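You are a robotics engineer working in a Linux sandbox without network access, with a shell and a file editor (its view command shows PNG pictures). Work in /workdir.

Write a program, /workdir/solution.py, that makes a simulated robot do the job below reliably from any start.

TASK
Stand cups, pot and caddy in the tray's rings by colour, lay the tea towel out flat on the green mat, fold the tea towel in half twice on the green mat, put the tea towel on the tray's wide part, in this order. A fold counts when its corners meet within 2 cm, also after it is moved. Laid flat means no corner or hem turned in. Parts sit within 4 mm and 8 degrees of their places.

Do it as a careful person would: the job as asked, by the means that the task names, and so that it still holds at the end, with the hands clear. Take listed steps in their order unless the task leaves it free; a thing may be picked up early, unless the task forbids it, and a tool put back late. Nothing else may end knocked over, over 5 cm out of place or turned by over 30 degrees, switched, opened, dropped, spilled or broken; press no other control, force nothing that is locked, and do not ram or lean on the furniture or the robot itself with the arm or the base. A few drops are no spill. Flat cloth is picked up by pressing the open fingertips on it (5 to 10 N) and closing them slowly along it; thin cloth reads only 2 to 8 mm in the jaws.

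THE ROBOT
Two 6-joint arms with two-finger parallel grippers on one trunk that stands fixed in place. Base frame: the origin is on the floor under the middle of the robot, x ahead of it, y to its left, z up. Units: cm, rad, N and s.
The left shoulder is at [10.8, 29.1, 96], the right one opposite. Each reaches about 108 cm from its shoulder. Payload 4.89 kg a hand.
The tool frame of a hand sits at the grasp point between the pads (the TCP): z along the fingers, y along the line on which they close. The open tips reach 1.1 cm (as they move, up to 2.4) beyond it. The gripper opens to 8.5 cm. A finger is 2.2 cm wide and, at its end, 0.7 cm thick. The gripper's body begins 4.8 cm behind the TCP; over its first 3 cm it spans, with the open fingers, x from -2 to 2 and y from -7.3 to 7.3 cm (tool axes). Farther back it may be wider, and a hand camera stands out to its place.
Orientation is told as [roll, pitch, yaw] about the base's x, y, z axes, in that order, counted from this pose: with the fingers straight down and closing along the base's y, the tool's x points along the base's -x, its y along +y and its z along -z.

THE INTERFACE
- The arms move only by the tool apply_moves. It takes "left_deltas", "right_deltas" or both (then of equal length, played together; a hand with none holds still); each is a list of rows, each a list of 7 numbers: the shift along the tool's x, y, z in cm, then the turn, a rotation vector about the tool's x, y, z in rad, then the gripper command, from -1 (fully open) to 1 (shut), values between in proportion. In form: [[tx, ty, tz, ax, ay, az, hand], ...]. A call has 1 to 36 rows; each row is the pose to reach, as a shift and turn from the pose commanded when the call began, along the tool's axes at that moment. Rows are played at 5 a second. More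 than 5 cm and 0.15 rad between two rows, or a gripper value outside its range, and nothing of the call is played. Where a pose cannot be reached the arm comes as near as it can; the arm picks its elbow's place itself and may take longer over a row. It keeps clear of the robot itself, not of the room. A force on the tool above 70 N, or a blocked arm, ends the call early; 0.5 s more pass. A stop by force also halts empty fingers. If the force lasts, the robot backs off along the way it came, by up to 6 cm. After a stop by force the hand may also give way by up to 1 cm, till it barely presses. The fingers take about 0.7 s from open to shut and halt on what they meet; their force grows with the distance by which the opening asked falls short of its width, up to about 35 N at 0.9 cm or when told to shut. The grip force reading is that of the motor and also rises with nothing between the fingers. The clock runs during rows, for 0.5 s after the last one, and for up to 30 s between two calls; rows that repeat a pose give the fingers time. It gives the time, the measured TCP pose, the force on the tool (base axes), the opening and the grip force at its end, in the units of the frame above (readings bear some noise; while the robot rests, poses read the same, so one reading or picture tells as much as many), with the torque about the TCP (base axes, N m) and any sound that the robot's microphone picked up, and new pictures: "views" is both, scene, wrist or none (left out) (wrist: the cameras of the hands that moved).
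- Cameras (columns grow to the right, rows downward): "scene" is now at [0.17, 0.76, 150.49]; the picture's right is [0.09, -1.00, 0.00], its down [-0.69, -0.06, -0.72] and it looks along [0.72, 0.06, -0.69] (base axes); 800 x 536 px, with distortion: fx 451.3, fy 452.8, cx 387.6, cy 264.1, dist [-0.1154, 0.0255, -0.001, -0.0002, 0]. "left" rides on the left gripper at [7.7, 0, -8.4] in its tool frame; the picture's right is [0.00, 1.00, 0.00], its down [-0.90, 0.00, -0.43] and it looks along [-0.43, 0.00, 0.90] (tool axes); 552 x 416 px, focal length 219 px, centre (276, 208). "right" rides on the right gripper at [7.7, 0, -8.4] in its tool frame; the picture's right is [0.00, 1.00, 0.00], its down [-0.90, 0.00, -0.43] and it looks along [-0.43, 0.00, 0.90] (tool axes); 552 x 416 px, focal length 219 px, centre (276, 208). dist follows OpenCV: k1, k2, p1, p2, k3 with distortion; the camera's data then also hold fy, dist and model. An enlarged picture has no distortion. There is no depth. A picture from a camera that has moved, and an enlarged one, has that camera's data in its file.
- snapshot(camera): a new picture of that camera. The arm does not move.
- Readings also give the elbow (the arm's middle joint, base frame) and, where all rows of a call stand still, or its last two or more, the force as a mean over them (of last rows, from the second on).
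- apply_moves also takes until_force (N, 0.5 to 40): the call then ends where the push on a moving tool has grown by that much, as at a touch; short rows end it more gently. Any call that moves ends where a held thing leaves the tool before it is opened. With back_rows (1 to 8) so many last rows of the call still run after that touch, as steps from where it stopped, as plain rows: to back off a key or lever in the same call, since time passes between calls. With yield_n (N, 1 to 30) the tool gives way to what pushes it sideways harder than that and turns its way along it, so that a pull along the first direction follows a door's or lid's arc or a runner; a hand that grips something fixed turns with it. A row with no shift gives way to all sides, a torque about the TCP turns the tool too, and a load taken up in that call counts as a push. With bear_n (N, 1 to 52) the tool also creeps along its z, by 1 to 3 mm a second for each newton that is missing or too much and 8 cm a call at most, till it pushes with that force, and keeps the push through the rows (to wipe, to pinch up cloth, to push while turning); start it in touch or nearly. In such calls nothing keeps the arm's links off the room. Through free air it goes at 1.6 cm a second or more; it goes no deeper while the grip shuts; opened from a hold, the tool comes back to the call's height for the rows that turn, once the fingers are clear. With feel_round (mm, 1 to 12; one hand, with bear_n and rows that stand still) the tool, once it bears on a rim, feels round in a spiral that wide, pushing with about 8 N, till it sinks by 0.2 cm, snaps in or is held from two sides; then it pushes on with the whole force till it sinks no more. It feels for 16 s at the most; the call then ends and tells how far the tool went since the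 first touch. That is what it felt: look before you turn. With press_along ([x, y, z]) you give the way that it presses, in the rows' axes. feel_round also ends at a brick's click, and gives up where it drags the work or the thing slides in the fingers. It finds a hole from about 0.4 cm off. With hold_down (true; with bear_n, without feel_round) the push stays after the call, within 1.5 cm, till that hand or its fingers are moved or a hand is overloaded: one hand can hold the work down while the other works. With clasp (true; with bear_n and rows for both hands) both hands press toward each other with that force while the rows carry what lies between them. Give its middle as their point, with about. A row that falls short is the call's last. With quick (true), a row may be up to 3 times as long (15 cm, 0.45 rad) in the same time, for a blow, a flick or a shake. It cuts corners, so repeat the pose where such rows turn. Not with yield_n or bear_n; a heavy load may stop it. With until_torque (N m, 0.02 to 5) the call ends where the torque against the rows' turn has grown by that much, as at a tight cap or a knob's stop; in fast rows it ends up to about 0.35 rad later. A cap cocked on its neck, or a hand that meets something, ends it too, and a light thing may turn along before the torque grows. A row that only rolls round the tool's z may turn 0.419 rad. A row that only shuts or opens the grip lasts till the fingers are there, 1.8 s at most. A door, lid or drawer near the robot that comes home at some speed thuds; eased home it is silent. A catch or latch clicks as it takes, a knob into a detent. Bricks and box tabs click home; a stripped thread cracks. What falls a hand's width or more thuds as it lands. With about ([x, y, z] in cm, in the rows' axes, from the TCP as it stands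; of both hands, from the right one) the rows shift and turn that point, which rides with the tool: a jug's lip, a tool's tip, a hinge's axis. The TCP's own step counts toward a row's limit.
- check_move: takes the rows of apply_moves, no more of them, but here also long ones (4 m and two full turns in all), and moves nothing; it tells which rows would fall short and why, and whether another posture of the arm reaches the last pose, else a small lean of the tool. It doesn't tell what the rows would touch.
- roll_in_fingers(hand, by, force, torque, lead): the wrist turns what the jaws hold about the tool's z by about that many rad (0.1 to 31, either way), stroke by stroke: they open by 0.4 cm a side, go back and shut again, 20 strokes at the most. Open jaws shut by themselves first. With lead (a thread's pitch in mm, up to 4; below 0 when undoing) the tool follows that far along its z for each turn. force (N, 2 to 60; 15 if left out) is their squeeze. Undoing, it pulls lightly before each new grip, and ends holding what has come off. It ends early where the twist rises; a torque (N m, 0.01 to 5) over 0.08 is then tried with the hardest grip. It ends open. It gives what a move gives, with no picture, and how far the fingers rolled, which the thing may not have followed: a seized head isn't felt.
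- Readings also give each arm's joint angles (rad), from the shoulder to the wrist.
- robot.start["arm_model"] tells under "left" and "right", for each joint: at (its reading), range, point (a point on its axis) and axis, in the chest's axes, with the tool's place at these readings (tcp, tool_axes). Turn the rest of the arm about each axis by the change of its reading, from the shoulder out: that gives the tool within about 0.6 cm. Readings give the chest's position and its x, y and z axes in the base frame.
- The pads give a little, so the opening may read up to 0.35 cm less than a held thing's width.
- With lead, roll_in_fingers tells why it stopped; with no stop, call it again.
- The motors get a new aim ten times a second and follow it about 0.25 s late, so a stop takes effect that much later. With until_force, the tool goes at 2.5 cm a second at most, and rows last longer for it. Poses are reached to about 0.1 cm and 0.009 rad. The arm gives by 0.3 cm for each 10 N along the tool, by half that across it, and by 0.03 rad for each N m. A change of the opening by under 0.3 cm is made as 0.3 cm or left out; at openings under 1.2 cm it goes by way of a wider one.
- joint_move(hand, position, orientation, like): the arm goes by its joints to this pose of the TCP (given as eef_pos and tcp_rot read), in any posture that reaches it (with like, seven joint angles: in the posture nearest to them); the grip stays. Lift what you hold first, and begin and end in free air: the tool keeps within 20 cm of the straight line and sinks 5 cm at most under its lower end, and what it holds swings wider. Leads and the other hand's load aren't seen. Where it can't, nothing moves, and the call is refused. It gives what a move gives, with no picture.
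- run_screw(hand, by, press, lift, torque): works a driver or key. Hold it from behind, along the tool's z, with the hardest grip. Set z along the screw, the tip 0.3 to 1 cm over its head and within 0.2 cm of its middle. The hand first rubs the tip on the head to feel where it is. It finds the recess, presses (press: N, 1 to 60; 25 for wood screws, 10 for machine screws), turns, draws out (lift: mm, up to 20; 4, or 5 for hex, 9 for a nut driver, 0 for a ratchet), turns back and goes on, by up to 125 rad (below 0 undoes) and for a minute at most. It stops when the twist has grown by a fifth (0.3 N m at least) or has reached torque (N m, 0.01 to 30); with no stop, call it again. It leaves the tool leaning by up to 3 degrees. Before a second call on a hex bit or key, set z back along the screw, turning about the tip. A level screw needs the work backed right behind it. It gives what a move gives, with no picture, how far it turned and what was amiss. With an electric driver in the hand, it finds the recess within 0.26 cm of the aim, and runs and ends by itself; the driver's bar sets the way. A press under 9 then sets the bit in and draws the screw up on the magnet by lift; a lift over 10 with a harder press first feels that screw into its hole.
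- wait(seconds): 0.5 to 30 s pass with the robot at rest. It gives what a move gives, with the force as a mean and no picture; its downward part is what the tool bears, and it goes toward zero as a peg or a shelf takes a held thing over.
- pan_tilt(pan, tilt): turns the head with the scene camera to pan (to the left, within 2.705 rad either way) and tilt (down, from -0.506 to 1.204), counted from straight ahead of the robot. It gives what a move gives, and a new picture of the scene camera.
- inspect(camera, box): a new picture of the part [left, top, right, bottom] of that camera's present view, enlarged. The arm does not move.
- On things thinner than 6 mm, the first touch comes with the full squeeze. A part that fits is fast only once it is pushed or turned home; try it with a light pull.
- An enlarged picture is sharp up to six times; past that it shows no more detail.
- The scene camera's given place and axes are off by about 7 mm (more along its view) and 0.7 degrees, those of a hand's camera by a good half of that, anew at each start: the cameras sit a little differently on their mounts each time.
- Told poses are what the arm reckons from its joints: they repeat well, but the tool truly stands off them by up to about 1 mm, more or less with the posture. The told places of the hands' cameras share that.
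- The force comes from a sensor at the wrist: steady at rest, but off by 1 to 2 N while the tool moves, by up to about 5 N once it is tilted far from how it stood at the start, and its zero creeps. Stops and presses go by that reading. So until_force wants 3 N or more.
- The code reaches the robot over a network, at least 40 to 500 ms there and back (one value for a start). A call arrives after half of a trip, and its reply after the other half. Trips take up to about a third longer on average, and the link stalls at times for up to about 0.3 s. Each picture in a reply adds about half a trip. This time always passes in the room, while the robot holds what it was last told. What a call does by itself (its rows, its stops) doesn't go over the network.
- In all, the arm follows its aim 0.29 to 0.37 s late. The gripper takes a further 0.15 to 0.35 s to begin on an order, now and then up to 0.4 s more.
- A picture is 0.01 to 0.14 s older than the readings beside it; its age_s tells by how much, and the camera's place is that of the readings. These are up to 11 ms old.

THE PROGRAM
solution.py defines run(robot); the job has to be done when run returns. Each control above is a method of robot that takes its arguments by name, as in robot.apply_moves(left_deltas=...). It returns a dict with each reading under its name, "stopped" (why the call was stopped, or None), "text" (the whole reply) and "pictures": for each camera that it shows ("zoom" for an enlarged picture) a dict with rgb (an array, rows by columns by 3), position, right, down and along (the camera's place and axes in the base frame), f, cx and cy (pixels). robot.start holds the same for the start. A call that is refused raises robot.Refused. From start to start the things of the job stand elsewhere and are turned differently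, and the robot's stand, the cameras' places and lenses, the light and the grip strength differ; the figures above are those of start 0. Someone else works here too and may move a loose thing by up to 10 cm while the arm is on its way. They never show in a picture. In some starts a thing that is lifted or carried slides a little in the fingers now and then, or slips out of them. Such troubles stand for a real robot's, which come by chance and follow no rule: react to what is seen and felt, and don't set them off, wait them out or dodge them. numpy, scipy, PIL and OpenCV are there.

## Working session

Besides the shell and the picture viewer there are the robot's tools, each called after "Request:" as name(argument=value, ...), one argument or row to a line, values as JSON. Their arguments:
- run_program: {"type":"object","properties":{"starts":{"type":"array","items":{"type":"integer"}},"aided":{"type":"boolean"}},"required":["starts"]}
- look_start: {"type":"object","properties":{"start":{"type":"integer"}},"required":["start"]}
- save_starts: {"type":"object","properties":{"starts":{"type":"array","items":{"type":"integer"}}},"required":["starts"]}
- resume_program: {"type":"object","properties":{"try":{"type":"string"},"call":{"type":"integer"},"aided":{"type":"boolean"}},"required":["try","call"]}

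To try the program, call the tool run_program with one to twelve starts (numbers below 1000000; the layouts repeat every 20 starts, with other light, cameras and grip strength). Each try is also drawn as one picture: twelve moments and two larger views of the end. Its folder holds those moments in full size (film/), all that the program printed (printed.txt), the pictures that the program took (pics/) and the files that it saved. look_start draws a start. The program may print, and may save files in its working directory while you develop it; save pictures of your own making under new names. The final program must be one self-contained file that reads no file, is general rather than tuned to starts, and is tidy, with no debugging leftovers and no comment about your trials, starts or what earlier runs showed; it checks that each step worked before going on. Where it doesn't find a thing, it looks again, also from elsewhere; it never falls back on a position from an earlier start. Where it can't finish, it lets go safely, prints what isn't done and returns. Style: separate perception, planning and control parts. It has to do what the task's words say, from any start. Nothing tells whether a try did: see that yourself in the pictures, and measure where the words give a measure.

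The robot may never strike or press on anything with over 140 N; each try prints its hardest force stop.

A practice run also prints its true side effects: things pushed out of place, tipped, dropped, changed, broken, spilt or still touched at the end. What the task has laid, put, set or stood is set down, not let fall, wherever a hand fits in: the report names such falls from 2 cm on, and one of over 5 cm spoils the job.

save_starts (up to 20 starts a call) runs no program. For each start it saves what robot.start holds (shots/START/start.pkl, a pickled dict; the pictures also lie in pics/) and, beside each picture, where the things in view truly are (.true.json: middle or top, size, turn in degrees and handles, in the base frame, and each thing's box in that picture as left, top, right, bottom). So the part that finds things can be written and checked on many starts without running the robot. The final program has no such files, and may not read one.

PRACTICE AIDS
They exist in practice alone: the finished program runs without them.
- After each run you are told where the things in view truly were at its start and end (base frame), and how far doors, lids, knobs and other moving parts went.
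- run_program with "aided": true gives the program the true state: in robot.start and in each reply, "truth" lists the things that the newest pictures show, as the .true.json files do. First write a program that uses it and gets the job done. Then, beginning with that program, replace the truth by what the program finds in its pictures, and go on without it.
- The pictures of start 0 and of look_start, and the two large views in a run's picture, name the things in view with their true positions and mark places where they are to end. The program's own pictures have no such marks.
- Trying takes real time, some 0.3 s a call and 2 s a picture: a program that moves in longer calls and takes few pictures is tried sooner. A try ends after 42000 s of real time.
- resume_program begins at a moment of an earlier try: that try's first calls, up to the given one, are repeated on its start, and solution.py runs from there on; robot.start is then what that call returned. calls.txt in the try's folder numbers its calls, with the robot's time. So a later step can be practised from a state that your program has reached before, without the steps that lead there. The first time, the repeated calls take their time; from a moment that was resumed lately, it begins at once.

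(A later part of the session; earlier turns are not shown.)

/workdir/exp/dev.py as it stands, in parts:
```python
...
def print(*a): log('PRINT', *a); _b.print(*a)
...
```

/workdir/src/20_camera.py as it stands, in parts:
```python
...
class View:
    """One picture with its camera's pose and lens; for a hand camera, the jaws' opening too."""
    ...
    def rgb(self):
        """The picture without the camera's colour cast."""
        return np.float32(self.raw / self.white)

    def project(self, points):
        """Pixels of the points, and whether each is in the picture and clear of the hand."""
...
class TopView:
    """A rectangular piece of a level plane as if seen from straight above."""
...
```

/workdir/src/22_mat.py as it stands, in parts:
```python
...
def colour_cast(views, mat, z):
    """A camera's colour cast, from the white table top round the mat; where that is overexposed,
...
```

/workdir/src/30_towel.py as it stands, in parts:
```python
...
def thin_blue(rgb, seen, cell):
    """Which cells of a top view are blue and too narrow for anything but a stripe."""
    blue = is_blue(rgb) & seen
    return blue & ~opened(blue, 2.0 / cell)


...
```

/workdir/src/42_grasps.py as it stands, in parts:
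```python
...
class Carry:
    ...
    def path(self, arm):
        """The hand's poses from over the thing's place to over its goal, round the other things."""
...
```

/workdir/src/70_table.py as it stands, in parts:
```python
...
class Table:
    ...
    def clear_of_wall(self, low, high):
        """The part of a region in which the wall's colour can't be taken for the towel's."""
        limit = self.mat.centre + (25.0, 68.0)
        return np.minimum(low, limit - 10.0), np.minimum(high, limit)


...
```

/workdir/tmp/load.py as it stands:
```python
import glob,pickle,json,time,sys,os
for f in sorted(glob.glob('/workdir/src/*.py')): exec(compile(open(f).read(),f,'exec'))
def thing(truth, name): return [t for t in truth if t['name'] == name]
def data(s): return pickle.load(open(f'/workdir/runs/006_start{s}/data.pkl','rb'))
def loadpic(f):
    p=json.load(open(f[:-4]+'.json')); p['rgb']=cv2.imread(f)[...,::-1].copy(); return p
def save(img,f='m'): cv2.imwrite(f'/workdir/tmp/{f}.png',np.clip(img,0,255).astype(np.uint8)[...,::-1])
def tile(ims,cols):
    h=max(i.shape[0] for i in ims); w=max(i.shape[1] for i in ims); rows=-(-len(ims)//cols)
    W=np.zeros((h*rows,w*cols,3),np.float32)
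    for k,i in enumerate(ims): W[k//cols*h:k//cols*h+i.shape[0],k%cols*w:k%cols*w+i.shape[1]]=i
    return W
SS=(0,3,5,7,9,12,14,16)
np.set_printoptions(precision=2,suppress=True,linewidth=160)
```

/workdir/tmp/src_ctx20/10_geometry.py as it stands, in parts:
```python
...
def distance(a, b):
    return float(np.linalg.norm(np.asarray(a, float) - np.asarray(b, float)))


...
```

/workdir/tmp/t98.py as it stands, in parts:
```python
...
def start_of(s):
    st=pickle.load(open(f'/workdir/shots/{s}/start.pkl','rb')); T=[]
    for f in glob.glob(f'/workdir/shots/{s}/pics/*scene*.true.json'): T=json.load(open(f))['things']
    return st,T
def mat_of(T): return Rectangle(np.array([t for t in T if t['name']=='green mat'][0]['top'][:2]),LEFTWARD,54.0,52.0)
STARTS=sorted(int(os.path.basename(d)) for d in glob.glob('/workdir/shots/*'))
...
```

```bash
cd /workdir; cat tmp/t101.py | head -30; grep -n "STAGE\|FLAT\|HALF\|PACKET\|TRAY\|take_hem\|sight_far\|PRINT" runs/049_start203/log.txt | cut -c1-330 | tail -32
```

```text
exec(open('/workdir/tmp/load.py').read())
import re
ims=[]
for run in ['043_start88','041_start80','041_start76','041_start81','043_start85','043_start86','043_start87','043_start92']:
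    L=open(f'runs/{run}/log.txt').read().split('\n')
    k=max(i for i,l in enumerate(L) if 'fold_second PACKET' in l)
    c=np.array(eval(L[k].split('PACKET ')[1])[0])
    n=len([l for l in L[:k] if ' pic ' in l and True])
    idx=[i for i,l in enumerate([l for l in L[:k] if re.match(r' *\d+ pic ',l)]) if ' pic right' in l][-1]
    fs=[f for f in sorted(glob.glob(f'runs/{run}/pics/*.png')) if not os.path.basename(f).startswith('000')]
    f=fs[idx]; print(run,f,len(fs))
    v=View(loadpic(f)); m=c[:,:2].mean(0)
    t=TopView(v,m-(9,4),m+(4,9),72.4,0.04); im=t.rgb.copy(); im=(im-30)*200/np.percentile(im-30,90)
    for p in c: cv2.circle(im,tuple(int(x) for x in ((p[:2]-t.low)/0.04)[::-1]),3,(255,0,0),1)
    ims.append(im[::-1,::-1])
save(tile(ims,4))
144:STAGE open_further after call 100
146:STAGE spread_out after call 100
161:STAGE slide_into_place after call 112
172:STAGE make_neat after call 119
173:STAGE strip_near_hem after call 119
174:STAGE smooth_corners after call 119
188:STAGE bring_far_hem_near after call 130
203:STAGE slide_into_place after call 142
212:STAGE slide_into_place after call 148
223:STAGE strip_near_hem after call 155
224:STAGE hang_over_edge after call 155
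232:STAGE slide_into_place after call 161
243:STAGE square_up after call 168
254:STAGE smooth_corners after call 175
268:   > lay_flat FLAT ([[86.1, 6.1, 72.1], [56.7, 6.3, 72.1], [56.3, -37.3, 72.1], [86.2, -37.4, 72.1]], 1.0, 72.9)
269:STAGE fold_first after call 186
293:   > fold_first HALF ([[85.1, -18.9, 72.1], [55.7, -19.3, 72.6], [55.3, -19.7, 72.8], [85.2, -19.4, 72.1]], 0.52, 73.4)
294:STAGE fold_second after call 206
295:STAGE hang_over_edge after call 206
307:   > take_hem (True, [0.25, 0.28])
313:   > sight_far_corner ('left' [72.    9.93] [70.92  8.88] [[71.2, -11.5], [57.3, -10.7], [57.1, -11.7], [70.9, -11.8]]
315:   > sight_far_corner ('right' [ 72.   -12.34] [ 71.19 -11.97] [[71.2, -11.5], [57.2, -10.7], [57.1, -11.7], [70.9, -11.8]]
325:   > fold_second PACKET ([[71.2, -11.5, 72.1], [69.2, -10.2, 72.8], [72.0, -11.5, 72.7], [70.9, -12.2, 72.1]], 0.26, 74.4)
326:STAGE put_on_tray after call 228
330:STAGE grip_closed_end after call 230
345:   > take_hem (True, [0.33])
363:   > look_at_wide_part TRAY ([[79.7, 34.1, 72.7], [81.0, 36.7, 73.3], [79.8, 33.4, 73.1], [79.5, 34.3, 72.8]], 0.26, 74.7)
365:STAGE seat_tea_set after call 260
389:PRINT Looking again: the fingers met something above the caddy.
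415:PRINT Looking again: the fingers met something above the caddy.
464:PRINT Done.
465:STAGE withdraw after call 326
```

```bash
cd /workdir; cat > tmp/t109.py <<'E'
exec(open('/workdir/tmp/t98.py').read().split("if __name__")[0])
ims=[]
for s in STARTS:
    st,T=start_of(s); mat=mat_of(T); tb=Table(72.03,mat); p=st['pictures']['scene']
    v=View(p,white=colour_cast([View(p)],mat,72.03)); tw=[t for t in T if t['name']=='tea towel']
    c=np.array(tw[0]['centre'][:2]) if 'centre' in tw[0] else np.array(tw[0]['own_corners'])[:,:2].mean(0)
    top=TopView(v,*tb.clear_of_wall(*tb.tray_side),74.03,0.25); tbm=thin_blue(top.rgb,top.seen,.25)
    near=np.linalg.norm(top.grid-c,axis=-1)<20
    if (tbm&~near).sum()>100:
        print(s,(tbm&~near).sum(), np.median(top.rgb[tbm&~near],0), np.median(top.rgb[tbm&near],0))
        im=top.rgb.copy(); im2=im.copy(); im2[tbm]=(255,0,0); ims+=[im[::-1,::-1],im2[::-1,::-1]]
save(tile(ims,4))
E
python3 tmp/t109.py; sed -n 365,420p runs/049_start203/log.txt | cut -c1-420
```

```text
116 215 [23.84 31.04 42.39] [40.77 50.84 76.25]
127 463 [38.51 52.1  70.27] [ 74.29  87.83 123.82]
169 250 [12.39 27.17 41.66] [ 54.61  69.77 108.2 ]
173 356 [27.26 42.71 59.57] [ 54.51  69.02 105.22]
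STAGE seat_tea_set after call 260
261 real 1963 t 625.1 n12 l [48.0, 61.94, 104.04] [ 0. -0.  0.] F[0.3, -0.3, -0.8] w8.53 g0.2 
262 pic scene towel [[79.7, 34.1, 72.7], [81.0, 36.7, 73.3], [79.8, 33.4, 73.1], [79.5, 34.3, 72.8]] 0.26 74.7
263 real 1966 t 628.2 n10 l [67.07, 33.8, 101.81] [-0.   -0.14 -0.5 ] F[0.3, 0.3, -0.6] w8.53 g0.0 
264 pic left towel [[79.7, 34.1, 72.7], [81.0, 36.7, 73.3], [79.8, 33.4, 73.1], [79.5, 34.3, 72.8]] 0.26 74.7
265 real 1969 t 631.3 n11 l [67.21, 11.58, 101.84] [-0.   -0.15  0.5 ] F[0.1, 0.2, -0.7] w8.53 g0.1 
266 pic left towel [[79.7, 34.1, 72.7], [81.0, 36.7, 73.3], [79.8, 33.4, 73.1], [79.5, 34.3, 72.8]] 0.26 74.7
   > refine_tray (array([90.48, 36.98]), np.float64(0.79), 'err [-0.02 -0.12] -0.3')
   > find_pose (3, 'caddy [81.27 28.45 76.04] tilt 62 az 88 sc 0.66 err [-0.13 -0.15  0.14] tilt 64')
   > find_pose (3, 'caddy [78.72 23.62 75.5 ] tilt 0 az 0 sc 0.04 err [-2.68 -4.98 -0.4 ] tilt 64')
   > find_likely caddy [81.27 28.45 76.04] tilt 62 az 88 sc 0.66 err [-0.13 -0.15  0.14] tilt 64
267 real 1989 t 645.9 n16 l [81.41, 28.13, 91.07] [ 0.01 -0.1  -1.2 ] F[-0.4, 0.2, -0.1] w8.53 g0.0 
268 pic left towel [[79.7, 34.1, 72.7], [81.0, 36.7, 73.3], [79.8, 33.4, 73.1], [79.5, 34.3, 72.8]] 0.26 74.7
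269 real 1991 t 649.2 n12 l [81.67, 28.47, 91.02] [ 0.   -0.09  0.  ] F[-0.1, -0.3, -0.4] w8.53 g0.0 
270 pic left towel [[79.7, 34.1, 72.7], [81.0, 36.7, 73.3], [79.8, 33.4, 73.1], [79.5, 34.3, 72.8]] 0.26 74.7
271 real 1994 t 652.4 n12 l [81.37, 28.87, 91.07] [-0.  -0.1  1.2] F[-0.2, -0.6, -0.3] w8.53 g0.1 
272 pic left towel [[79.7, 34.1, 72.7], [81.0, 36.7, 73.3], [79.8, 33.4, 73.1], [79.5, 34.3, 72.8]] 0.26 74.7
   > find_pose (6, 'caddy [81.34 28.48 75.99] tilt 63 az 90 sc 0.73 err [-0.06 -0.12  0.09] tilt 64')
   > survey_tea_set cup [94.4  26.95 75.25] tilt 0 az 0 sc 0.68 err [ 0.2  -0.05  0.05] tilt 0 | cup [101.31  27.19  75.25] tilt 0 az 0 sc 0.61 err [ 0.21 -0.11  0.05] tilt 0 | pot [87.57 26.79 75.5 ] tilt 0 az 0 sc 0.75 err [ 0.07 -0.11  0.1 ] tilt 0 | caddy [81.34 28.48 75.99] tilt 63 az 90 sc 0.73 err [-0.06 -0.12  0.09] tilt 64
   > plan_carry ('caddy', array([81.34, 28.48, 75.99]), array([80.59, 26.51, 75.5 ]), 0.0, array([3.76, 0.8 , 2.03, 0.63]))
273 real 2003 t 659.6 n11 l [84.7, 30.13, 84.18] [0.43 0.23 1.9 ] F[-0.9, 0.9, 0.5] w6.53 g0.3 
274 pic left towel [[79.7, 34.1, 72.7], [81.0, 36.7, 73.3], [79.8, 33.4, 73.1], [79.5, 34.3, 72.8]] 0.26 74.7
   > refine_place caddy [81.35 28.49 75.99] tilt 63 az 90 sc 0.76 err [-0.05 -0.11  0.09] tilt 64 shift [0.01 0.01 0.  ]
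275 real 2007 t 663.2 n17 l [82.77, 29.64, 79.69] [0.43 0.23 1.89] F[-1.6, 1.3, 1.9] w6.53 g0.0 stopped in row 14 (left hand): the force on the tool changed by as muc
PRINT Looking again: the fingers met something above the caddy.
276 real 2008 t 664.3 n1 l [82.78, 29.63, 79.72] [0.42 0.23 1.89] F[-1.0, 0.5, 2.8] w7.12 g0.1 
277 real 2010 t 666.4 n7 l [82.79, 29.68, 93.97] [0.43 0.23 1.89] F[-0.6, 0.7, 0.3] w7.12 g0.1 
278 real 2013 t 670.9 n19 l [47.91, 61.97, 104.03] [-0.   -0.    0.01] F[0.2, -0.1, -0.4] w8.53 g0.0 
279 pic scene towel [[79.7, 34.1, 72.7], [81.0, 36.7, 73.3], [79.8, 33.4, 73.1], [79.5, 34.3, 72.8]] 0.26 74.7
280 real 2016 t 673.8 n10 l [72.27, 35.47, 101.59] [-0.   -0.14 -0.15] F[0.2, 0.1, -0.7] w8.53 g0.1 
281 pic left towel [[79.7, 34.1, 72.7], [81.0, 36.7, 73.3], [79.8, 33.4, 73.1], [79.5, 34.3, 72.8]] 0.26 74.7
282 real 2019 t 676.9 n11 l [74.59, 13.77, 101.86] [ 0.01 -0.15  0.85] F[-0.2, -0.2, -0.6] w8.53 g0.0 
283 pic left towel [[79.7, 34.1, 72.7], [81.0, 36.7, 73.3], [79.8, 33.4, 73.1], [79.5, 34.3, 72.8]] 0.26 74.7
   > refine_tray (array([90.51, 36.98]), np.float64(0.83), 'err [ 0.01 -0.12] -0.3')
   > find_pose (3, 'caddy [81.27 28.47 76.06] tilt 63 az 88 sc 0.67 err [-0.13 -0.13  0.16] tilt 64')
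   > find_pose (3, 'caddy [79.87 26.77 75.39] tilt 23 az 166 sc 0.39 err [-1.53 -1.83 -0.51] tilt 64')
   > find_likely caddy [81.27 28.47 76.06] tilt 63 az 88 sc 0.67 err [-0.13 -0.13  0.16] tilt 64
284 real 2040 t 692.2 n19 l [81.43, 28.2, 90.99] [ 0.  -0.1 -1.2] F[-0.2, 0.3, 0.2] w8.53 g0.1 
285 pic left towel [[79.7, 34.1, 72.7], [81.0, 36.7, 73.3], [79.8, 33.4, 73.1], [79.5, 34.3, 72.8]] 0.26 74.7
286 real 2043 t 695.5 n12 l [81.67, 28.34, 91.06] [ 0.  -0.1  0. ] F[0.0, -0.4, -0.4] w8.53 g0.2 
287 pic left towel [[79.7, 34.1, 72.7], [81.0, 36.7, 73.3], [79.8, 33.4, 73.1], [79.5, 34.3, 72.8]] 0.26 74.7
288 real 2045 t 698.7 n12 l [81.35, 28.84, 91.07] [ 0.  -0.1  1.2] F[-0.2, 0.0, -0.7] w8.53 g0.1 
289 pic left towel [[79.7, 34.1, 72.7], [81.0, 36.7, 73.3], [79.8, 33.4, 73.1], [79.5, 34.3, 72.8]] 0.26 74.7
   > find_pose (6, 'caddy [81.34 28.48 76.01] tilt 63 az 89 sc 0.74 err [-0.06 -0.12  0.11] tilt 64')
   > survey_tea_set cup [94.39 26.94 75.25] tilt 0 az 0 sc 0.74 err [ 0.19 -0.06  0.05] tilt 0 | cup [101.28  27.16  75.25] tilt 0 az 0 sc 0.64 err [ 0.18 -0.14  0.05] tilt 0 | pot [87.62 26.9  75.5 ] tilt 0 az 0 sc 0.76 err [ 0.02 -0.1   0.1 ] tilt 0 | caddy [81.34 28.48 76.01] tilt 63 az 89 sc 0.74 err [-0.06 -0.12  0.11] tilt 64
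   > plan_carry ('caddy', array([81.34, 28.48, 76.01]), array([80.63, 26.51, 75.5 ]), 0.0, array([4.05, 0.8 , 2.03, 0.63]))
290 real 2055 t 706.0 n11 l [84.69, 30.08, 84.19] [0.43 0.23 1.89] F[-0.6, 1.2, 0.5] w6.53 g0.1 
291 pic left towel [[79.7, 34.1, 72.7], [81.0, 36.7, 73.3], [79.8, 33.4, 73.1], [79.5, 34.3, 72.8]] 0.26 74.7
   > refine_place caddy [81.41 28.5  76.01] tilt 63 az 89 sc 0.79 err [ 0.01 -0.1   0.11] tilt 64 shift [0.07 0.02 0.  ]
292 real 2058 t 709.7 n17 l [82.8, 29.81, 79.67] [0.42 0.24 1.89] F[-1.6, 1.0, 2.1] w6.53 g0.0 stopped in row 14 (left hand): the force on the tool changed by as muc
PRINT Looking again: the fingers met something above the caddy.
293 real 2060 t 711.0 n1 l [82.76, 29.74, 79.63] [0.43 0.24 1.89] F[-1.3, 1.3, 2.0] w7.12 g0.0 
294 real 2062 t 713.1 n7 l [82.79, 29.75, 93.99] [0.43 0.24 1.89] F[-0.5, 1.0, 0.6] w7.12 g0.1 
295 real 2065 t 717.6 n19 l [48.04, 61.94, 104.13] [ 0.01 -0.   -0.  ] F[0.1, -0.4, -0.3] w8.53 g0.2 
296 pic scene towel [[79.7, 34.1, 72.7], [81.0, 36.7, 73.3], [79.8, 33.4, 73.1], [79.5, 34.3, 72.8]] 0.26 74.7
297 real 2068 t 720.5 n10 l [63.61, 31.59, 101.86] [-0.   -0.15 -0.85] F[0.2, 0.6, -0.1] w8.53 g0.1 
```

View /workdir/tmp/m.png

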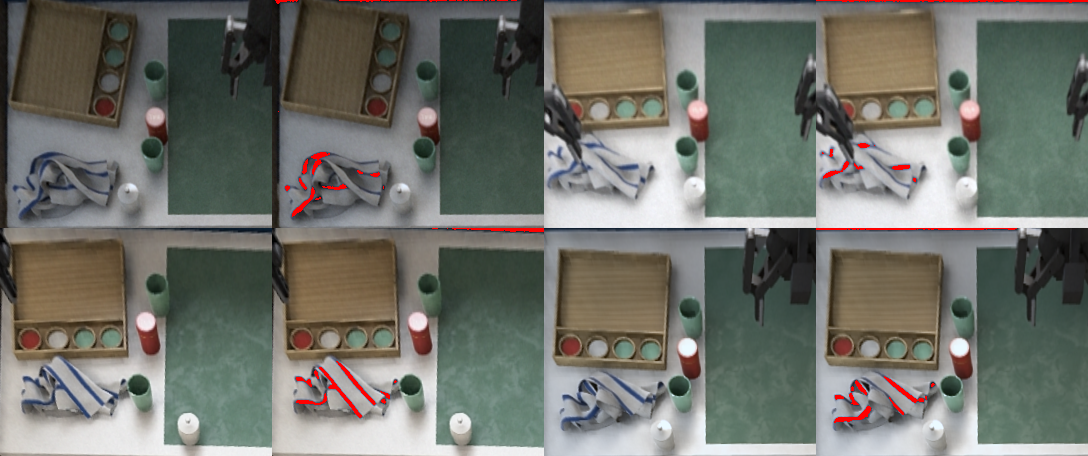

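```bash
cd /workdir; sed -i 's/limit = self.mat.centre + (25.0, 68.0)/limit = self.mat.centre + (22.0, 68.0)/' src/70_table.py; python3 tmp/t108.py | head -9
for r in runs/041_start* runs/043_start* runs/049_start*; do n=$(awk '/look_at_wide_part TRAY/{f=1} f&&/plan_carry/{c++} END{print c+0}' $r/log.txt); echo -n "$(basename $r):$n "; done; echo; sed -n 326,364p runs/049_start203/log.txt | cut -c1-300; cat src/47_tow.py
```

```text
120
s [  0.     2.38  11.9  136.5  184.1  193.62 196.  ]
n [13.   16.   21.   38.   49.   53.62 59.  ]
dist [0.25 0.31 0.87 2.92 6.96 7.55 8.08]
nother [ 0.   0.   0.   0.   4.1  8.  11. ]
near [262.   334.92 410.5  586.   721.8  792.88 821.  ]
far [ 0.    0.    0.    0.    1.   22.62 76.  ]
ws5 [0.46 0.48 0.51 0.58 0.65 0.69 0.7 ]
farwhite [ 0.    0.    0.    0.    1.   22.62 76.  ]
041_start72:0 041_start73:0 041_start74:0 041_start75:0 041_start76:0 041_start77:0 041_start78:0 041_start79:0 041_start80:0 041_start81:0 041_start82:0 041_start83:0 043_start84:0 043_start85:0 043_start86:0 043_start87:0 043_start88:0 043_start89:0 043_start90:0 043_start91:0 043_start92:0 043_start93:0 043_start94:0 043_start98:0 049_start200:0 049_start201:0 049_start202:0 049_start203:3 049_start215:0 049_start216:8 049_start217:0 049_start84:0 049_start89:0 049_start91:2 049_start93:0 049_start94:0 
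STAGE put_on_tray after call 228
229 real 1345 t 527.8 n11 l [47.91, 61.95, 104.0] [-0.  0.  0.] F[-0.2, -0.2, 0.5] w4.53 g0.1 r [49.87, -49.94, 103.97] [0.01 0.   0.  ] F[0.2, -0.5, 0.1] w4.53 g0.1 
230 pic scene towel [[71.2, -11.5, 72.1], [69.2, -10.2, 72.8], [72.0, -11.5, 72.7], [70.9, -12.2, 72.1]] 0.26 74.4
   > refine_tray (array([90.53, 36.96]), np.float64(0.81), 'err [ 0.03 -0.14] -0.3')
STAGE grip_closed_end after call 230
231 real 1349 t 532.6 n19 l [64.2, -0.72, 76.94] [ 0.01 -0.    0.05] F[0.2, 0.1, 0.3] w8.05 g0.0 
232 real 1352 t 534.3 n5 l [64.25, -0.68, 73.94] [-0.    0.01  0.06] F[-0.3, 0.2, 0.0] w8.05 g0.0 
233 real 1391 t 540.8 n29 l [55.67, -0.78, 73.57] [-0.01 -0.    1.56] F[1.9, 0.5, 5.4] w8.15 g2.7 
234 real 1397 t 542.0 n6 l [55.49, -0.78, 79.08] [-0.01 -0.    1.56] F[-0.5, 0.0, -1.0] w8.05 g0.0 stopped in row 4 (left hand): the held thing left the tool; the comman
235 real 1400 t 543.5 n4 l [55.68, -0.78, 85.09] [-0.01 -0.    1.56] F[-0.3, 0.1, -0.4] w8.05 g0.2 
236 real 1403 t 547.8 n18 l [57.87, 33.73, 95.97] [-0.01  0.   -0.6 ] F[-0.1, -0.3, -0.4] w8.05 g0.0 r [68.07, -15.28, 114.08] [0. 0. 0.] F[0.0, -1.0, 0.5] w4.53 g0.0 
237 pic right towel [[67.1, 5.3, 72.1], [65.7, 3.4, 72.8], [67.2, 6.2, 72.5], [67.8, 5.0, 72.1]] 0.25 74.5
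   > look_at_mat top17 area 204 [60.32 -0.72] d[13.51 13.73] b[14.26 15.09] skew 0.7 dir 88 mf 0.5 lack [ 0.1  0.2  0.2 -0. ] SPREAD [2.4 1.3 0.8 3.2 0.9 2.6]
238 real 1406 t 550.9 n11 r [50.0, -50.05, 104.03] [ 0. -0.  0.] F[0.3, -0.4, 0.6] w4.53 g0.1 
239 real 1409 t 555.4 n19 l [46.11, 0.09, 87.18] [-0.27 -0.01  1.52] F[0.3, 0.1, -0.5] w8.53 g0.1 
240 real 1410 t 556.3 n1 l [45.89, -0.71, 87.18] [-0.28 -0.01  1.57] F[0.5, 0.2, -0.4] w8.53 g0.0 
241 real 1412 t 559.6 n13 l [49.08, -0.75, 70.36] [-1.2   0.    1.57] F[1.7, -0.9, -1.8] w8.53 g0.0 
242 real 1430 t 563.7 n17 l [48.98, -0.74, 74.81] [-1.19  0.    1.57] F[2.0, -0.9, -2.8] w8.53 g0.0 
243 real 1453 t 567.0 n13 l [46.76, -0.72, 74.57] [-0.92 -0.    1.58] F[2.1, -0.8, -0.9] w0.33 g29.6 
   > take_hem (True, [0.33])
244 real 1492 t 571.5 n19 r [60.61, -1.14, 77.38] [-0.   -0.32  1.57] F[-0.1, -0.5, 1.0] w8.0 g0.0 
245 real 1512 t 573.4 n6 l [47.56, -0.74, 76.22] [-0.47  0.    1.57] F[1.0, 0.0, -1.5] w0.33 g29.6 r [60.65, -1.07, 74.24] [-0.   -0.32  1.57] F[-0.2, -0.7, 0.8] w8.0 g0.2 
246 real 1529 t 575.1 n5 r [60.63, -0.86, 73.88] [-0.01 -0.32  1.57] F[-0.1, -2.4, 7.2] w8.07 g2.5 
247 real 1591 t 580.8 n24 l [62.26, 6.68, 76.04] [-0.46  0.    0.48] F[0.6, 0.7, 0.7] w0.33 g29.4 r [67.68, -4.85, 73.93] [-0.   -0.48  0.49] F[0.9, -0.6, 6.9] w8.05 g2.5 
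248 real 1648 t 585.7 n21 l [73.77, 2.7, 76.25] [-0.47  0.01 -1.15] F[-1.1, 0.7, 0.2] w0.33 g30.0 r [62.06, -2.62, 73.67] [-0.    0.09 -1.16] F[1.7, -0.6, 6.7] w8.12 g2.0 
249 real 1662 t 587.0 n3 l [74.26, 0.79, 76.2] [-0.46 -0.   -1.39] F[-1.3, 0.6, 0.5] w0.33 g30.0 r [61.71, -1.82, 73.68] [ 0.01  0.2  -1.39] F[0.8, -1.7, 7.0] w8.15 g2.7 
250 real 1722 t 592.5 n24 l [71.27, 24.06, 76.11] [-0.47 -0.   -1.54] F[-1.4, -0.4, 0.5] w0.33 g29.9 r [58.43, 23.22, 73.84] [ 0.    0.37 -1.54] F[-0.2, -2.7, 6.5] w8.12 g2.5 
251 real 1767 t 596.4 n16 l [70.9, 40.48, 76.13] [-0.47 -0.   -1.54] F[-1.3, 0.0, 0.2] w0.33 g29.1 r [57.8, 39.72, 73.86] [-0.    0.41 -1.54] F[0.0, -2.5, 5.4] w8.12 g2.1 
252 real 1779 t 597.5 n7 r [57.83, 39.63, 78.65] [-0.    0.41 -1.54] F[0.3, -0.5, 0.5] w8.0 g0.1 stopped in row 3 (right hand): the held thing left the tool; the comma
253 real 1797 t 599.2 n5 r [57.87, 39.73, 88.04] [-0.    0.41 -1.54] F[0.1, -0.9, 0.1] w8.0 g0.1 
254 real 1850 t 604.4 n22 r [50.03, -50.06, 103.95] [0.01 0.   0.  ] F[0.7, -0.7, 0.5] w8.0 g0.0 
255 real 1920 t 610.7 n28 l [96.25, 41.29, 76.47] [ 0.03 -0.   -1.54] F[-0.7, -0.1, 0.1] w0.33 g29.9 
256 real 1950 t 615.2 n19 l [100.41, 41.34, 76.16] [ 0.33  0.   -1.54] F[0.4, -0.2, -0.9] w2.85 g0.1 
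257 real 1957 t 616.9 n5 l [98.77, 41.35, 80.89] [ 0.33  0.   -1.54] F[0.9, -0.2, -1.2] w2.85 g0.0 
258 real 1957 t 618.0 n1 l [98.76, 41.28, 85.14] [ 0.33  0.   -1.54] F[0.4, -0.2, -0.4] w2.85 g0.1 
259 real 1960 t 621.9 n16 l [88.92, 40.68, 101.07] [0. 0. 0.] F[-0.2, -0.1, -0.8] w8.53 g0.1 
260 pic left towel [[79.7, 34.1, 72.7], [81.0, 36.7, 73.3], [79.8, 33.4, 73.1], [79.5, 34.3, 72.8]] 0.26 74.7
   > look_at_wide_part TRAY ([[79.7, 34.1, 72.7], [81.0, 36.7, 73.3], [79.8, 33.4, 73.1], [79.5, 34.3, 72.8]], 0.26, 74.7)
   > look_at_wide_part top18 area 331 [90.54 41.12] d[22.27 22.02] b[14.06 15.37] skew 0.1 dir 90 mf 0.2 lack [0.5 0.1 0.4 0.4] SPREAD [2.9 0.9 0.3 3.5 0.7 2.8]


# ======================================================================================
# Planning: towing the folded towel into the tray. It stays low, since hanging would fan it out.
# ======================================================================================

TIPS_TO_MIDDLE, TOW_HEIGHT = 7.4, 2.0


class Tow:
    """The left hand's way with the packet's closed end, over the tray's rim and along its wide part.

    The packet comes in from the mat's side or, if the wide part points ahead, from the near side,
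    `askew` to it by a small angle. A frame of the packet has its x toward the open end.
    """

    def __init__(self, arms, obstacles, edge_x, askew, swing):
        self.arms, self.obstacles, self.edge_x = arms, obstacles, edge_x
        tray, place = obstacles.tray, obstacles.tray.wide_part
        self.way = rotated(place.along * np.sign(place.along @ (AHEAD + LEFTWARD)), askew)
        self.goal = np.array([*(place.centre + 0.4 * heading(tray.yaw)), angle_of(self.way) - math.pi])
        self.from_near_side = self.way[0] > self.way[1]
        self.first_x = distance(self.frame_before_tray(0.0)[:2], self.goal[:2]) - TIPS_TO_MIDDLE
        self.grip = FaceGrip(tray.table_z, 0.0, swing, -1, self.goal)

    def frame_before_tray(self, aside):
        """A frame on the table that is clear of the tray and in reach of both hands; on the way in,
        or that far to the right of it."""
        abreast = self.goal[:2] - aside * left_of(self.way)
        if self.from_near_side:
            run = np.clip((abreast[0] - self.edge_x - 10.5) / self.way[0], 24.0, 28.0)
        else:
            run = np.clip((abreast[1] + 3.0) / self.way[1], 29.0, 46.0)
        return np.array([*(abreast - run * self.way), self.goal[2]])

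    def suits(self, pose):
        return (self.arms["left"].reaches(pose) and self.obstacles.room_for_hand(pose, PARTED) > 0.9
                and pose.place_of(-24.0 * UP)[0] < self.obstacles.farthest_x - 6.0)

    def station(self, grip, x, height, best_pitch):
        """A station with shut jaws, and the pitch nearest to the best that arm and room allow."""
        for pitch in sorted(np.arange(0.9, 2.4, 0.05), key=lambda pitch: abs(pitch - best_pitch)):
            if self.suits(grip.pose(x, height, pitch, 0.0)):
                return x, height, pitch, 0.0
        raise Trouble("the tray's wide part is out of reach")

    def lining_up(self, held_y):
        """Both hands' paths that slide the packet from the table's edge to the way in."""
        pivot = (self.edge_x + 16.0, held_y)
        frames = [np.array([self.edge_x - 1.4 + TIPS_TO_MIDDLE, held_y, 0.0]),
                  *np.linspace((*pivot, 0.0), (*pivot, self.goal[2]), 9),
                  *map(self.frame_before_tray, np.linspace(0.0, 22.0, 5 if self.from_near_side else 1)[::-1])]
        grips = [replace(self.grip, frame=frame) for frame in frames]
        holding = [grip.pose(*self.station(grip, -TIPS_TO_MIDDLE, TOW_HEIGHT, 1.1)) for grip in grips]
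        arm = self.arms["right"]
        for slant in np.arange(0.5, 1.0, 0.1):
            pressing = [fingertips_on(4.5 * AHEAD, self.grip.table_z + 0.3, math.pi / 2,
                                      slant * left_of(heading(frame[2])) @ arm.outward(frame),
                                      WIDE_OPENING).taken_along(frame) for frame in frames]
            if all(can_set_down(arm, pose) for pose in pressing):
                return {"left": holding, "right": pressing}
        raise Trouble("the place before the tray is out of reach")

    def towing(self):
        """Stations from before the tray, over its rim, to where the packet lies in the middle."""
        return [self.station(self.grip, *station) for station in (
            (self.first_x - 0.5, 3.0, 1.1), (min(18.6, self.first_x - 1.5), 5.5, 1.2), (11.6, 5.5, 1.3),
            (6.6, 2.6, 1.55), (-3.4, 2.1, 1.55), (-6.0, TOW_HEIGHT, 1.55))]

    def letting_go(self):
        """Stations that open the jaws and wipe the held flap down with the trailing finger."""
        x, _, pitch, _ = self.towing()[-1]
        opened = self.station(self.grip, x - PARTED, 3.0, pitch)[2]
        last = self.station(self.grip, x - PARTED - 3.2, 3.0, 1.9)[2]
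        shut, parted = np.array([x, TOW_HEIGHT, pitch, 0.0]), np.array([x, 2.6, opened, PARTED])
        trailing = [*(shut + share * (parted - shut) for share in (0.47, 0.47, 0.47, 0.65, 0.85, 1.0)),
                    *np.linspace(parted, (x - 2.6, 2.6, last, PARTED), 9),
                    *np.linspace((x - 2.9, 2.3, last, PARTED), (x - 3.4, 1.5, last, PARTED), 4)]
        return [(x - opening * math.sin(pitch), height - opening * math.cos(pitch), pitch, opening)
                for x, height, pitch, opening in trailing]


def plan_tow(arms, obstacles, edge_x, held_y):
    """The tow within reach that is least askew and swings the hand least."""
    options = itertools.product((0.0, -0.05, 0.05, -0.1, 0.1, -0.14, 0.14), np.arange(0.0, 0.36, 0.05))
    for askew, swing in sorted(options, key=lambda option: 5.0 * abs(option[0]) + option[1]):
        tow = Tow(arms, obstacles, edge_x, askew, swing)
        with contextlib.suppress(Trouble):
            tow.lining_up(held_y)
            tow.letting_go()
            return tow
    raise Trouble("the tray's wide part is out of reach")
```

View /workdir/runs/049_start203/film.png

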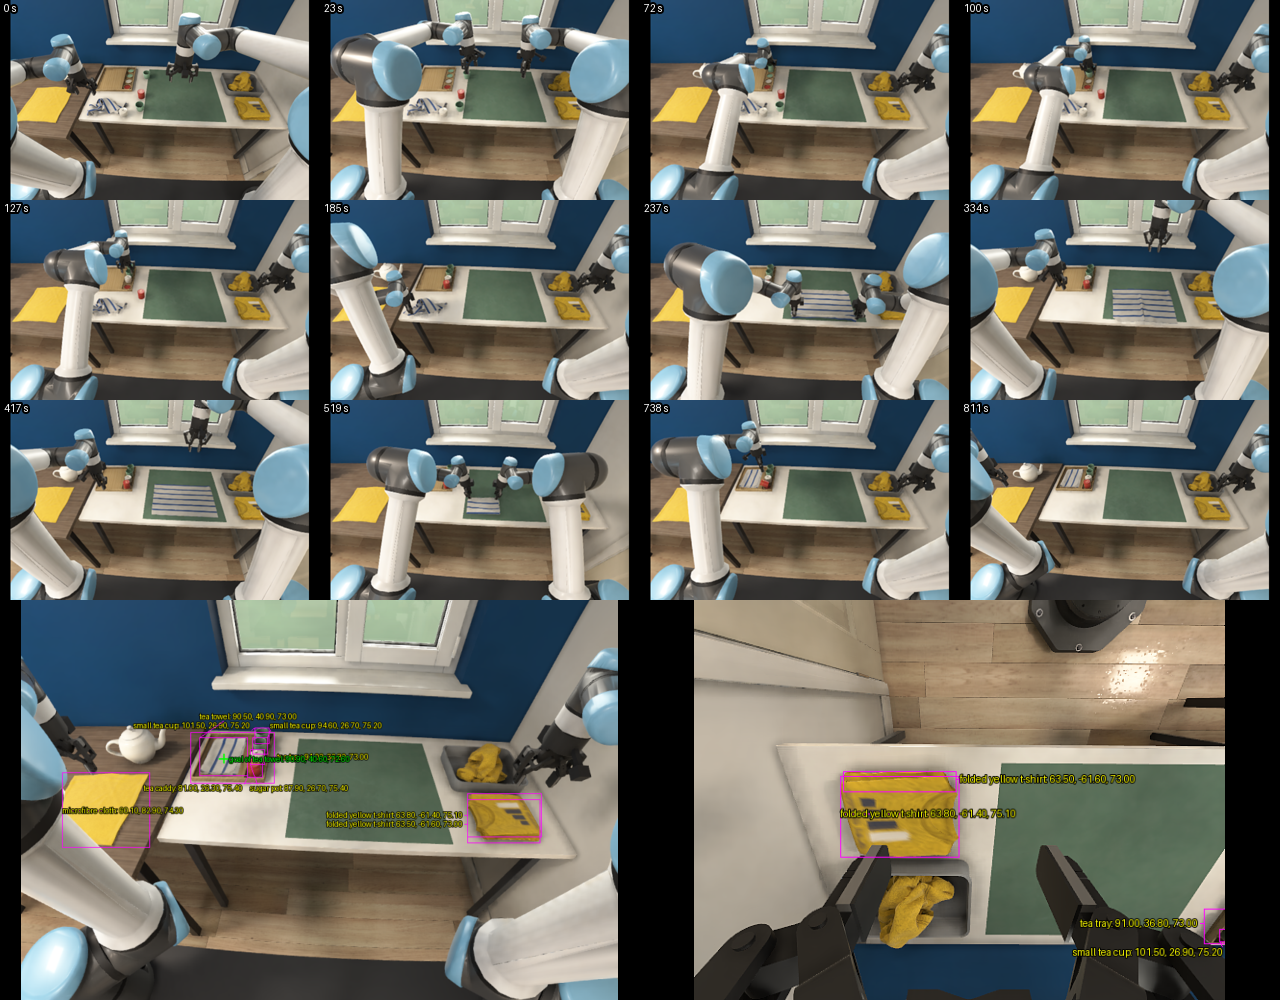

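```bash
cd /workdir; for s in 216 91; do echo == $s; awk '/look_at_wide_part TRAY/{f=1} f' runs/049_start$s/log.txt | grep "survey_tea_set\|plan_carry\|PRINT\|refine_tray" | cut -c1-480 | head -12; echo ...; grep -n "survey_tea_set" runs/049_start$s/log.txt | cut -c1-480| head -4;  grep -n "STAGE" runs/049_start$s/log.txt | tr '\n' ' ' | sed 's/STAGE //g; s/after call //g'; echo; done; ls runs/049_start203/pics | tr '\n' ' '; grep -n "STAGE" runs/049_start203/log.txt | head -12;  grep -n "refine_tray" runs/049_start203/log.txt | cut -c1-200
```

```text
== 216
   > refine_tray (array([92.35, 36.1 ]), np.float64(0.8), 'err [ 0.05 -0.  ] -0.4')
   > survey_tea_set cup [93.91 25.58 75.26] tilt 0 az 0 sc 0.69 err [ 0.21 -0.02  0.06] tilt 0 | cup [100.72  24.35  75.26] tilt 0 az 0 sc 0.64 err [0.22 0.05 0.06] tilt 0 | pot [87.32 26.77 75.51] tilt 0 az 0 sc 0.77 err [ 0.22 -0.03  0.11] tilt 0 | caddy [82.24 28.7  75.78] tilt 70 az 52 sc 0.68 err [ 0.14 -0.1   0.08] tilt 72
   > plan_carry ('caddy', array([82.24, 28.7 , 75.78]), array([80.49, 27.94, 75.51]), 0.0, None)
   > plan_carry ('caddy', array([82.24, 28.7 , 75.78]), array([63.14,  5.7 , 74.91]), 0.0, None)
   > plan_carry ('caddy', array([82.24, 28.7 , 75.78]), array([63.14,  5.7 , 74.51]), 1.6, None)
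   > plan_carry ('pot', array([87.32, 26.77, 75.51]), array([63.14,  5.7 , 74.91]), 0.0, array([ 0.95,  0.  , -0.63, -0.63]))
   > refine_tray (array([92.36, 36.11]), np.float64(0.86), 'err [0.06 0.01] -0.3')
   > survey_tea_set cup [93.91 25.55 75.26] tilt 0 az 0 sc 0.78 err [ 0.21 -0.05  0.06] tilt 0 | cup [100.69  24.33  75.26] tilt 0 az 0 sc 0.67 err [0.19 0.03 0.06] tilt 0 | pot [63.11  5.65 74.91] tilt 0 az 0 sc 0.93 err [ 0.11 -0.15  0.11] tilt 0 | caddy [82.11 28.79 75.79] tilt 70 az 50 sc 0.66 err [ 0.01 -0.01  0.09] tilt 72
   > plan_carry ('caddy', array([82.11, 28.79, 75.79]), array([80.51, 27.94, 75.51]), 0.0, array([1.47, 0.7 , 0.87, 0.79]))
   > refine_tray (array([92.41, 36.16]), np.float64(0.88), 'err [0.11 0.06] -0.4')
   > refine_tray (array([92.4 , 36.16]), np.float64(0.71), 'err [0.1  0.06] -0.3')
   > plan_carry ('pot', array([63.11,  5.65, 74.91]), array([87.24, 26.77, 75.51]), 0.0, array([0.89, 0.  , 0.  , 0.  ]))
...
36:   > survey_tea_set cup [66.15 14.95 74.66] tilt 0 az 0 sc 0.81 err [ 0.15 -0.05  0.06] tilt 0 | cup [85.26 14.27 74.66] tilt 0 az 0 sc 0.80 err [ 0.16 -0.03  0.06] tilt 0 | pot [55.65 21.01 74.91] tilt 0 az 0 sc 0.73 err [ 0.15 -0.09  0.11] tilt 0 | caddy [73.24 14.06 74.91] tilt 0 az 0 sc 0.85 err [ 0.14 -0.04  0.11] tilt 0
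72:   > survey_tea_set cup [84.89  5.5  74.66] tilt 0 az 0 sc 0.89 err [ 0.19 -0.1   0.06] tilt 0 | cup [100.65  24.29  75.26] tilt 0 az 0 sc 0.78 err [ 0.15 -0.01  0.06] tilt 0 | pot [55.65 21.   74.91] tilt 0 az 0 sc 0.70 err [ 0.15 -0.1   0.11] tilt 0 | caddy [73.24 14.04 74.91] tilt 0 az 0 sc 0.91 err [ 0.14 -0.06  0.11] tilt 0
135:   > survey_tea_set cup [93.86 25.52 75.26] tilt 0 az 0 sc 0.73 err [ 0.16 -0.08  0.06] tilt 0 | cup [100.67  24.3   75.26] tilt 0 az 0 sc 0.64 err [ 0.17 -0.    0.06] tilt 0 | pot [87.27 26.72 75.51] tilt 0 az 0 sc 0.71 err [ 0.17 -0.08  0.11] tilt 0 | caddy [80.44 27.89 75.51] tilt 0 az 0 sc 0.78 err [ 0.04 -0.11  0.11] tilt 0
338:   > survey_tea_set cup [93.91 25.58 75.26] tilt 0 az 0 sc 0.69 err [ 0.21 -0.02  0.06] tilt 0 | cup [100.72  24.35  75.26] tilt 0 az 0 sc 0.64 err [0.22 0.05 0.06] tilt 0 | pot [87.32 26.77 75.51] tilt 0 az 0 sc 0.77 err [ 0.22 -0.03  0.11] tilt 0 | caddy [82.24 28.7  75.78] tilt 70 az 52 sc 0.68 err [ 0.14 -0.1   0.08] tilt 72
29:seat_tea_set 22 136:fold_onto_tray 94 140:make_neat 96 141:fetch_towel 96 160:make_neat 112 161:open_further 112 163:spread_out 112 178:slide_into_place 124 189:make_neat 131 190:strip_near_hem 131 191:smooth_corners 131 205:square_up 142 206:smooth_corners 142 221:fold_first 153 246:fold_second 173 247:hang_over_edge 173 278:put_on_tray 195 282:grip_closed_end 197 319:seat_tea_set 229 340:make_way 241 476:withdraw 334 
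== 91
   > refine_tray (array([92.68, 37.26]), np.float64(0.77), 'err [ 0.68 -0.04] -0.2')
   > survey_tea_set cup [82.59 26.38 75.26] tilt 0 az 0 sc 0.82 err [ 0.19 -0.02  0.06] tilt 0 | cup [82.2  33.26 75.26] tilt 0 az 0 sc 0.79 err [ 0.2  -0.04  0.06] tilt 0 | pot [81.81 40.06 75.51] tilt 0 az 0 sc 0.77 err [ 0.11 -0.04  0.11] tilt 0 | caddy [81.31 46.61 75.51] tilt 0 az 0 sc 0.82 err [ 0.01 -0.09  0.11] tilt 0
   > plan_carry ('cup', array([82.59, 26.38, 75.26]), array([83.21, 26.41, 75.26]), 0.0, array([ 0.96,  0.  , -0.94, -0.94]))
   > plan_carry ('cup', array([82.2 , 33.26, 75.26]), array([83.21, 26.41, 75.26]), 0.0, None)
   > refine_tray (array([92.04, 37.25]), np.float64(0.88), 'err [ 0.04 -0.05] -0.3')
   > refine_tray (array([92.06, 37.19]), np.float64(0.9), 'err [ 0.06 -0.11] -0.3')
PRINT Looking again: no cup was found within reach.
   > refine_tray (array([92.07, 37.21]), np.float64(0.83), 'err [ 0.07 -0.09] -0.3')
   > survey_tea_set cup [82.74 26.43 75.26] tilt 0 az 0 sc 0.84 err [ 0.14 -0.07  0.06] tilt 0 | cup [82.2  33.25 75.26] tilt 0 az 0 sc 0.83 err [ 0.2  -0.05  0.06] tilt 0 | pot [81.8  40.06 75.51] tilt 0 az 0 sc 0.78 err [ 0.1  -0.04  0.11] tilt 0 | caddy [81.28 46.61 75.51] tilt 0 az 0 sc 0.68 err [-0.02 -0.09  0.11] tilt 0
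PRINT Done.
...
36:   > survey_tea_set cup [66.93 13.33 74.66] tilt 0 az 0 sc 0.81 err [ 0.13 -0.07  0.06] tilt 0 | cup [84.16 16.62 74.66] tilt 0 az 0 sc 0.78 err [ 0.16 -0.08  0.06] tilt 0 | pot [54.87 21.42 74.91] tilt 0 az 0 sc 0.60 err [ 0.07 -0.08  0.11] tilt 0 | caddy [74.49 12.92 74.91] tilt 0 az 0 sc 0.82 err [ 0.09 -0.08  0.11] tilt 0
118:   > survey_tea_set cup [82.59 26.37 75.26] tilt 0 az 0 sc 0.88 err [ 0.19 -0.03  0.06] tilt 0 | cup [82.21 33.26 75.26] tilt 0 az 0 sc 0.79 err [ 0.21 -0.04  0.06] tilt 0 | pot [81.79 40.07 75.51] tilt 0 az 0 sc 0.77 err [ 0.09 -0.03  0.11] tilt 0 | caddy [81.25 46.61 75.51] tilt 0 az 0 sc 0.66 err [-0.05 -0.09  0.11] tilt 0
472:   > survey_tea_set cup [82.59 26.38 75.26] tilt 0 az 0 sc 0.82 err [ 0.19 -0.02  0.06] tilt 0 | cup [82.2  33.26 75.26] tilt 0 az 0 sc 0.79 err [ 0.2  -0.04  0.06] tilt 0 | pot [81.81 40.06 75.51] tilt 0 az 0 sc 0.77 err [ 0.11 -0.04  0.11] tilt 0 | caddy [81.31 46.61 75.51] tilt 0 az 0 sc 0.82 err [ 0.01 -0.09  0.11] tilt 0
503:   > survey_tea_set cup [82.74 26.43 75.26] tilt 0 az 0 sc 0.84 err [ 0.14 -0.07  0.06] tilt 0 | cup [82.2  33.25 75.26] tilt 0 az 0 sc 0.83 err [ 0.2  -0.05  0.06] tilt 0 | pot [81.8  40.06 75.51] tilt 0 az 0 sc 0.78 err [ 0.1  -0.04  0.11] tilt 0 | caddy [81.28 46.61 75.51] tilt 0 az 0 sc 0.68 err [-0.02 -0.09  0.11] tilt 0
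29:seat_tea_set 22 119:fold_onto_tray 82 123:make_neat 84 124:fetch_towel 84 143:make_neat 100 144:open_further 100 146:spread_out 100 162:make_neat 113 163:open_further 113 165:spread_out 113 181:make_neat 126 182:open_further 126 184:spread_out 126 199:make_neat 138 200:open_further 138 202:spread_out 138 217:slide_into_place 150 228:make_neat 157 229:strip_near_hem 157 230:smooth_corners 157 244:square_up 168 255:open_further 175 257:spread_out 175 272:slide_into_place 187 283:make_neat 194 284:strip_near_hem 194 285:smooth_corners 194 299:bring_far_hem_near 205 314:slide_into_place 217 323:slide_into_place 223 334:strip_near_hem 230 335:hang_over_edge 230 343:slide_into_place 236 354:square_up 243 355:smooth_corners 243 370:fold_first 254 395:fold_second 274 396:hang_over_edge 274 427:put_on_tray 296 431:grip_closed_end 298 464:seat_tea_set 326 492:make_way 344 505:withdraw 352 
000_left.json 000_left.png 000_right.json 000_right.png 000_scene.json 000_scene.png 002_right.json 002_right.png 005_scene.json 005_scene.png 013_right.json 013_right.png 014_left.json 014_left.png 016_right.json 016_right.png 017_left.json 017_left.png 020_right.json 020_right.png 021_left.json 021_left.png 023_right.json 023_right.png 024_left.json 024_left.png 027_zoom.json 027_zoom.png 028_zoom.json 028_zoom.png 030_left.json 030_left.png 033_left.json 033_left.png 036_left.json 036_left.png 042_left.json 042_left.png 045_left.json 045_left.png 051_left.json 051_left.png 058_left.json 058_left.png 060_left.json 060_left.png 067_left.json 067_left.png 073_left.json 073_left.png 076_left.json 076_left.png 082_left.json 082_left.png 088_left.json 088_left.png 090_left.json 090_left.png 098_zoom.json 098_zoom.png 100_left.json 100_left.png 102_left.json 102_left.png 105_zoom.json 105_zoom.png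 107_scene.json 107_scene.png 109_left.json 109_left.png 111_left.json 111_left.png 124_zoom.json 124_zoom.png 138_zoom.json 138_zoom.png 145_zoom.json 145_zoom.png 146_zoom.json 146_zoom.png 158_zoom.json 158_zoom.png 159_zoom.json 159_zoom.png 166_zoom.json 166_zoom.png 173_zoom.json 173_zoom.png 180_zoom.json 180_zoom.png 186_zoom.json 186_zoom.png 187_zoom.json 187_zoom.png 194_zoom.json 194_zoom.png 201_zoom.json 201_zoom.png 202_zoom.json 202_zoom.png 208_zoom.json 208_zoom.png 209_zoom.json 209_zoom.png 221_zoom.json 221_zoom.png 222_zoom.json 222_zoom.png 233_zoom.json 233_zoom.png 234_zoom.json 234_zoom.png 250_zoom.json 250_zoom.png 259_zoom.json 259_zoom.png 260_zoom.json 260_zoom.png 267_zoom.json 267_zoom.png 268_zoom.json 268_zoom.png 270_zoom.json 270_zoom.png 278_zoom.json 278_zoom.png 303_zoom.json 303_zoom.png 305_zoom.json 305_zoom.png 307_left.json 307_left.png 309_left.json 309_left.png 311_left.json 311_left.png 314_left.json 314_left.png 316_left.json 316_left.png 318_left.json 318_left.png 323_zoom.json 323_zoom.png 325_left.json 325_left.png 327_left.json 327_left.png 330_left.json 330_left.png 332_left.json 332_left.png 334_left.json 334_left.png 336_left.json 336_left.png 341_zoom.json 341_zoom.png 343_left.json 343_left.png 345_left.json 345_left.png 348_left.json 348_left.png 350_left.json 350_left.png 352_left.json 352_left.png 354_left.json 354_left.png 359_left.json 359_left.png 361_left.json 361_left.png 369_zoom.json 369_zoom.png 371_left.json 371_left.png 373_left.json 373_left.png 29:STAGE seat_tea_set after call 22
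119:STAGE fold_onto_tray after call 82
123:STAGE make_neat after call 84
124:STAGE fetch_towel after call 84
143:STAGE make_neat after call 100
144:STAGE open_further after call 100
146:STAGE spread_out after call 100
161:STAGE slide_into_place after call 112
172:STAGE make_neat after call 119
173:STAGE strip_near_hem after call 119
174:STAGE smooth_corners after call 119
188:STAGE bring_far_hem_near after call 130
35:   > refine_tray (array([90.52, 36.98]), np.float64(0.86), 'err [ 0.02 -0.12] -0.2')
48:   > refine_tray (array([90.47, 37.11]), np.float64(0.94), 'err [-0.03  0.01] -0.3')
52:   > refine_tray (array([90.46, 37.13]), np.float64(0.93), 'err [-0.04  0.03] -0.3')
66:   > refine_tray (array([90.48, 37.08]), np.float64(0.95), 'err [-0.02 -0.02] -0.3')
70:   > refine_tray (array([90.47, 37.07]), np.float64(0.96), 'err [-0.03 -0.03] -0.2')
84:   > refine_tray (array([90.46, 37.09]), np.float64(0.96), 'err [-0.04 -0.01] -0.2')
88:   > refine_tray (array([90.5 , 37.05]), np.float64(0.96), 'err [-0.   -0.05] -0.3')
102:   > refine_tray (array([90.46, 37.04]), np.float64(0.91), 'err [-0.04 -0.06] -0.2')
106:   > refine_tray (array([90.45, 37.07]), np.float64(0.92), 'err [-0.05 -0.03] -0.2')
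117:   > refine_tray (array([90.5 , 36.96]), np.float64(0.8), 'err [-0.   -0.14] -0.3')
329:   > refine_tray (array([90.53, 36.96]), np.float64(0.81), 'err [ 0.03 -0.14] -0.3')
372:   > refine_tray (array([90.48, 36.98]), np.float64(0.79), 'err [-0.02 -0.12] -0.3')
398:   > refine_tray (array([90.51, 36.98]), np.float64(0.83), 'err [ 0.01 -0.12] -0.3')
424:   > refine_tray (array([90.52, 36.96]), np.float64(0.81), 'err [ 0.02 -0.14] -0.2')
446:   > refine_tray (array([90.43, 37.07]), np.float64(0.87), 'err [-0.07 -0.03] -0.2')
450:   > refine_tray (array([90.45, 37.05]), np.float64(0.68), 'err [-0.05 -0.05] -0.3')
462:   > refine_tray (array([91.03, 36.7 ]), np.float64(0.76), 'err [ 0.03 -0.1 ] -0.2')
```

```bash
cd /workdir; cat > tmp/t110.py <<'E'
# crops round a world point in all pictures of a run that see it: t110.py RUN x y z first
exec(open('/workdir/tmp/load.py').read())
run=sys.argv[1]; P=np.array(list(map(float,sys.argv[2:5]))); first=int(sys.argv[5]); last=int(sys.argv[6]); ims=[]
for f in sorted(glob.glob(f'runs/{run}/pics/*.png')):
    n=int(os.path.basename(f)[:3])
    if not first<=n<=last: continue
    v=View(loadpic(f)); px,seen=v.project(P)
    if not seen: continue
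    r=int(v.focal[0]*11/distance(v.position,P)); im=cv2.getRectSubPix(v.raw,(2*r,2*r),tuple(map(float,px))); im=cv2.resize(im,(200,200),interpolation=cv2.INTER_CUBIC)
    cv2.putText(im,os.path.basename(f)[:-4],(3,14),0,0.5,(255,255,0)); ims.append(im)
save(tile(ims,6))
E
python3 tmp/t110.py 049_start203 80.6 26.5 75 98 310
```

```text
(no output)
```

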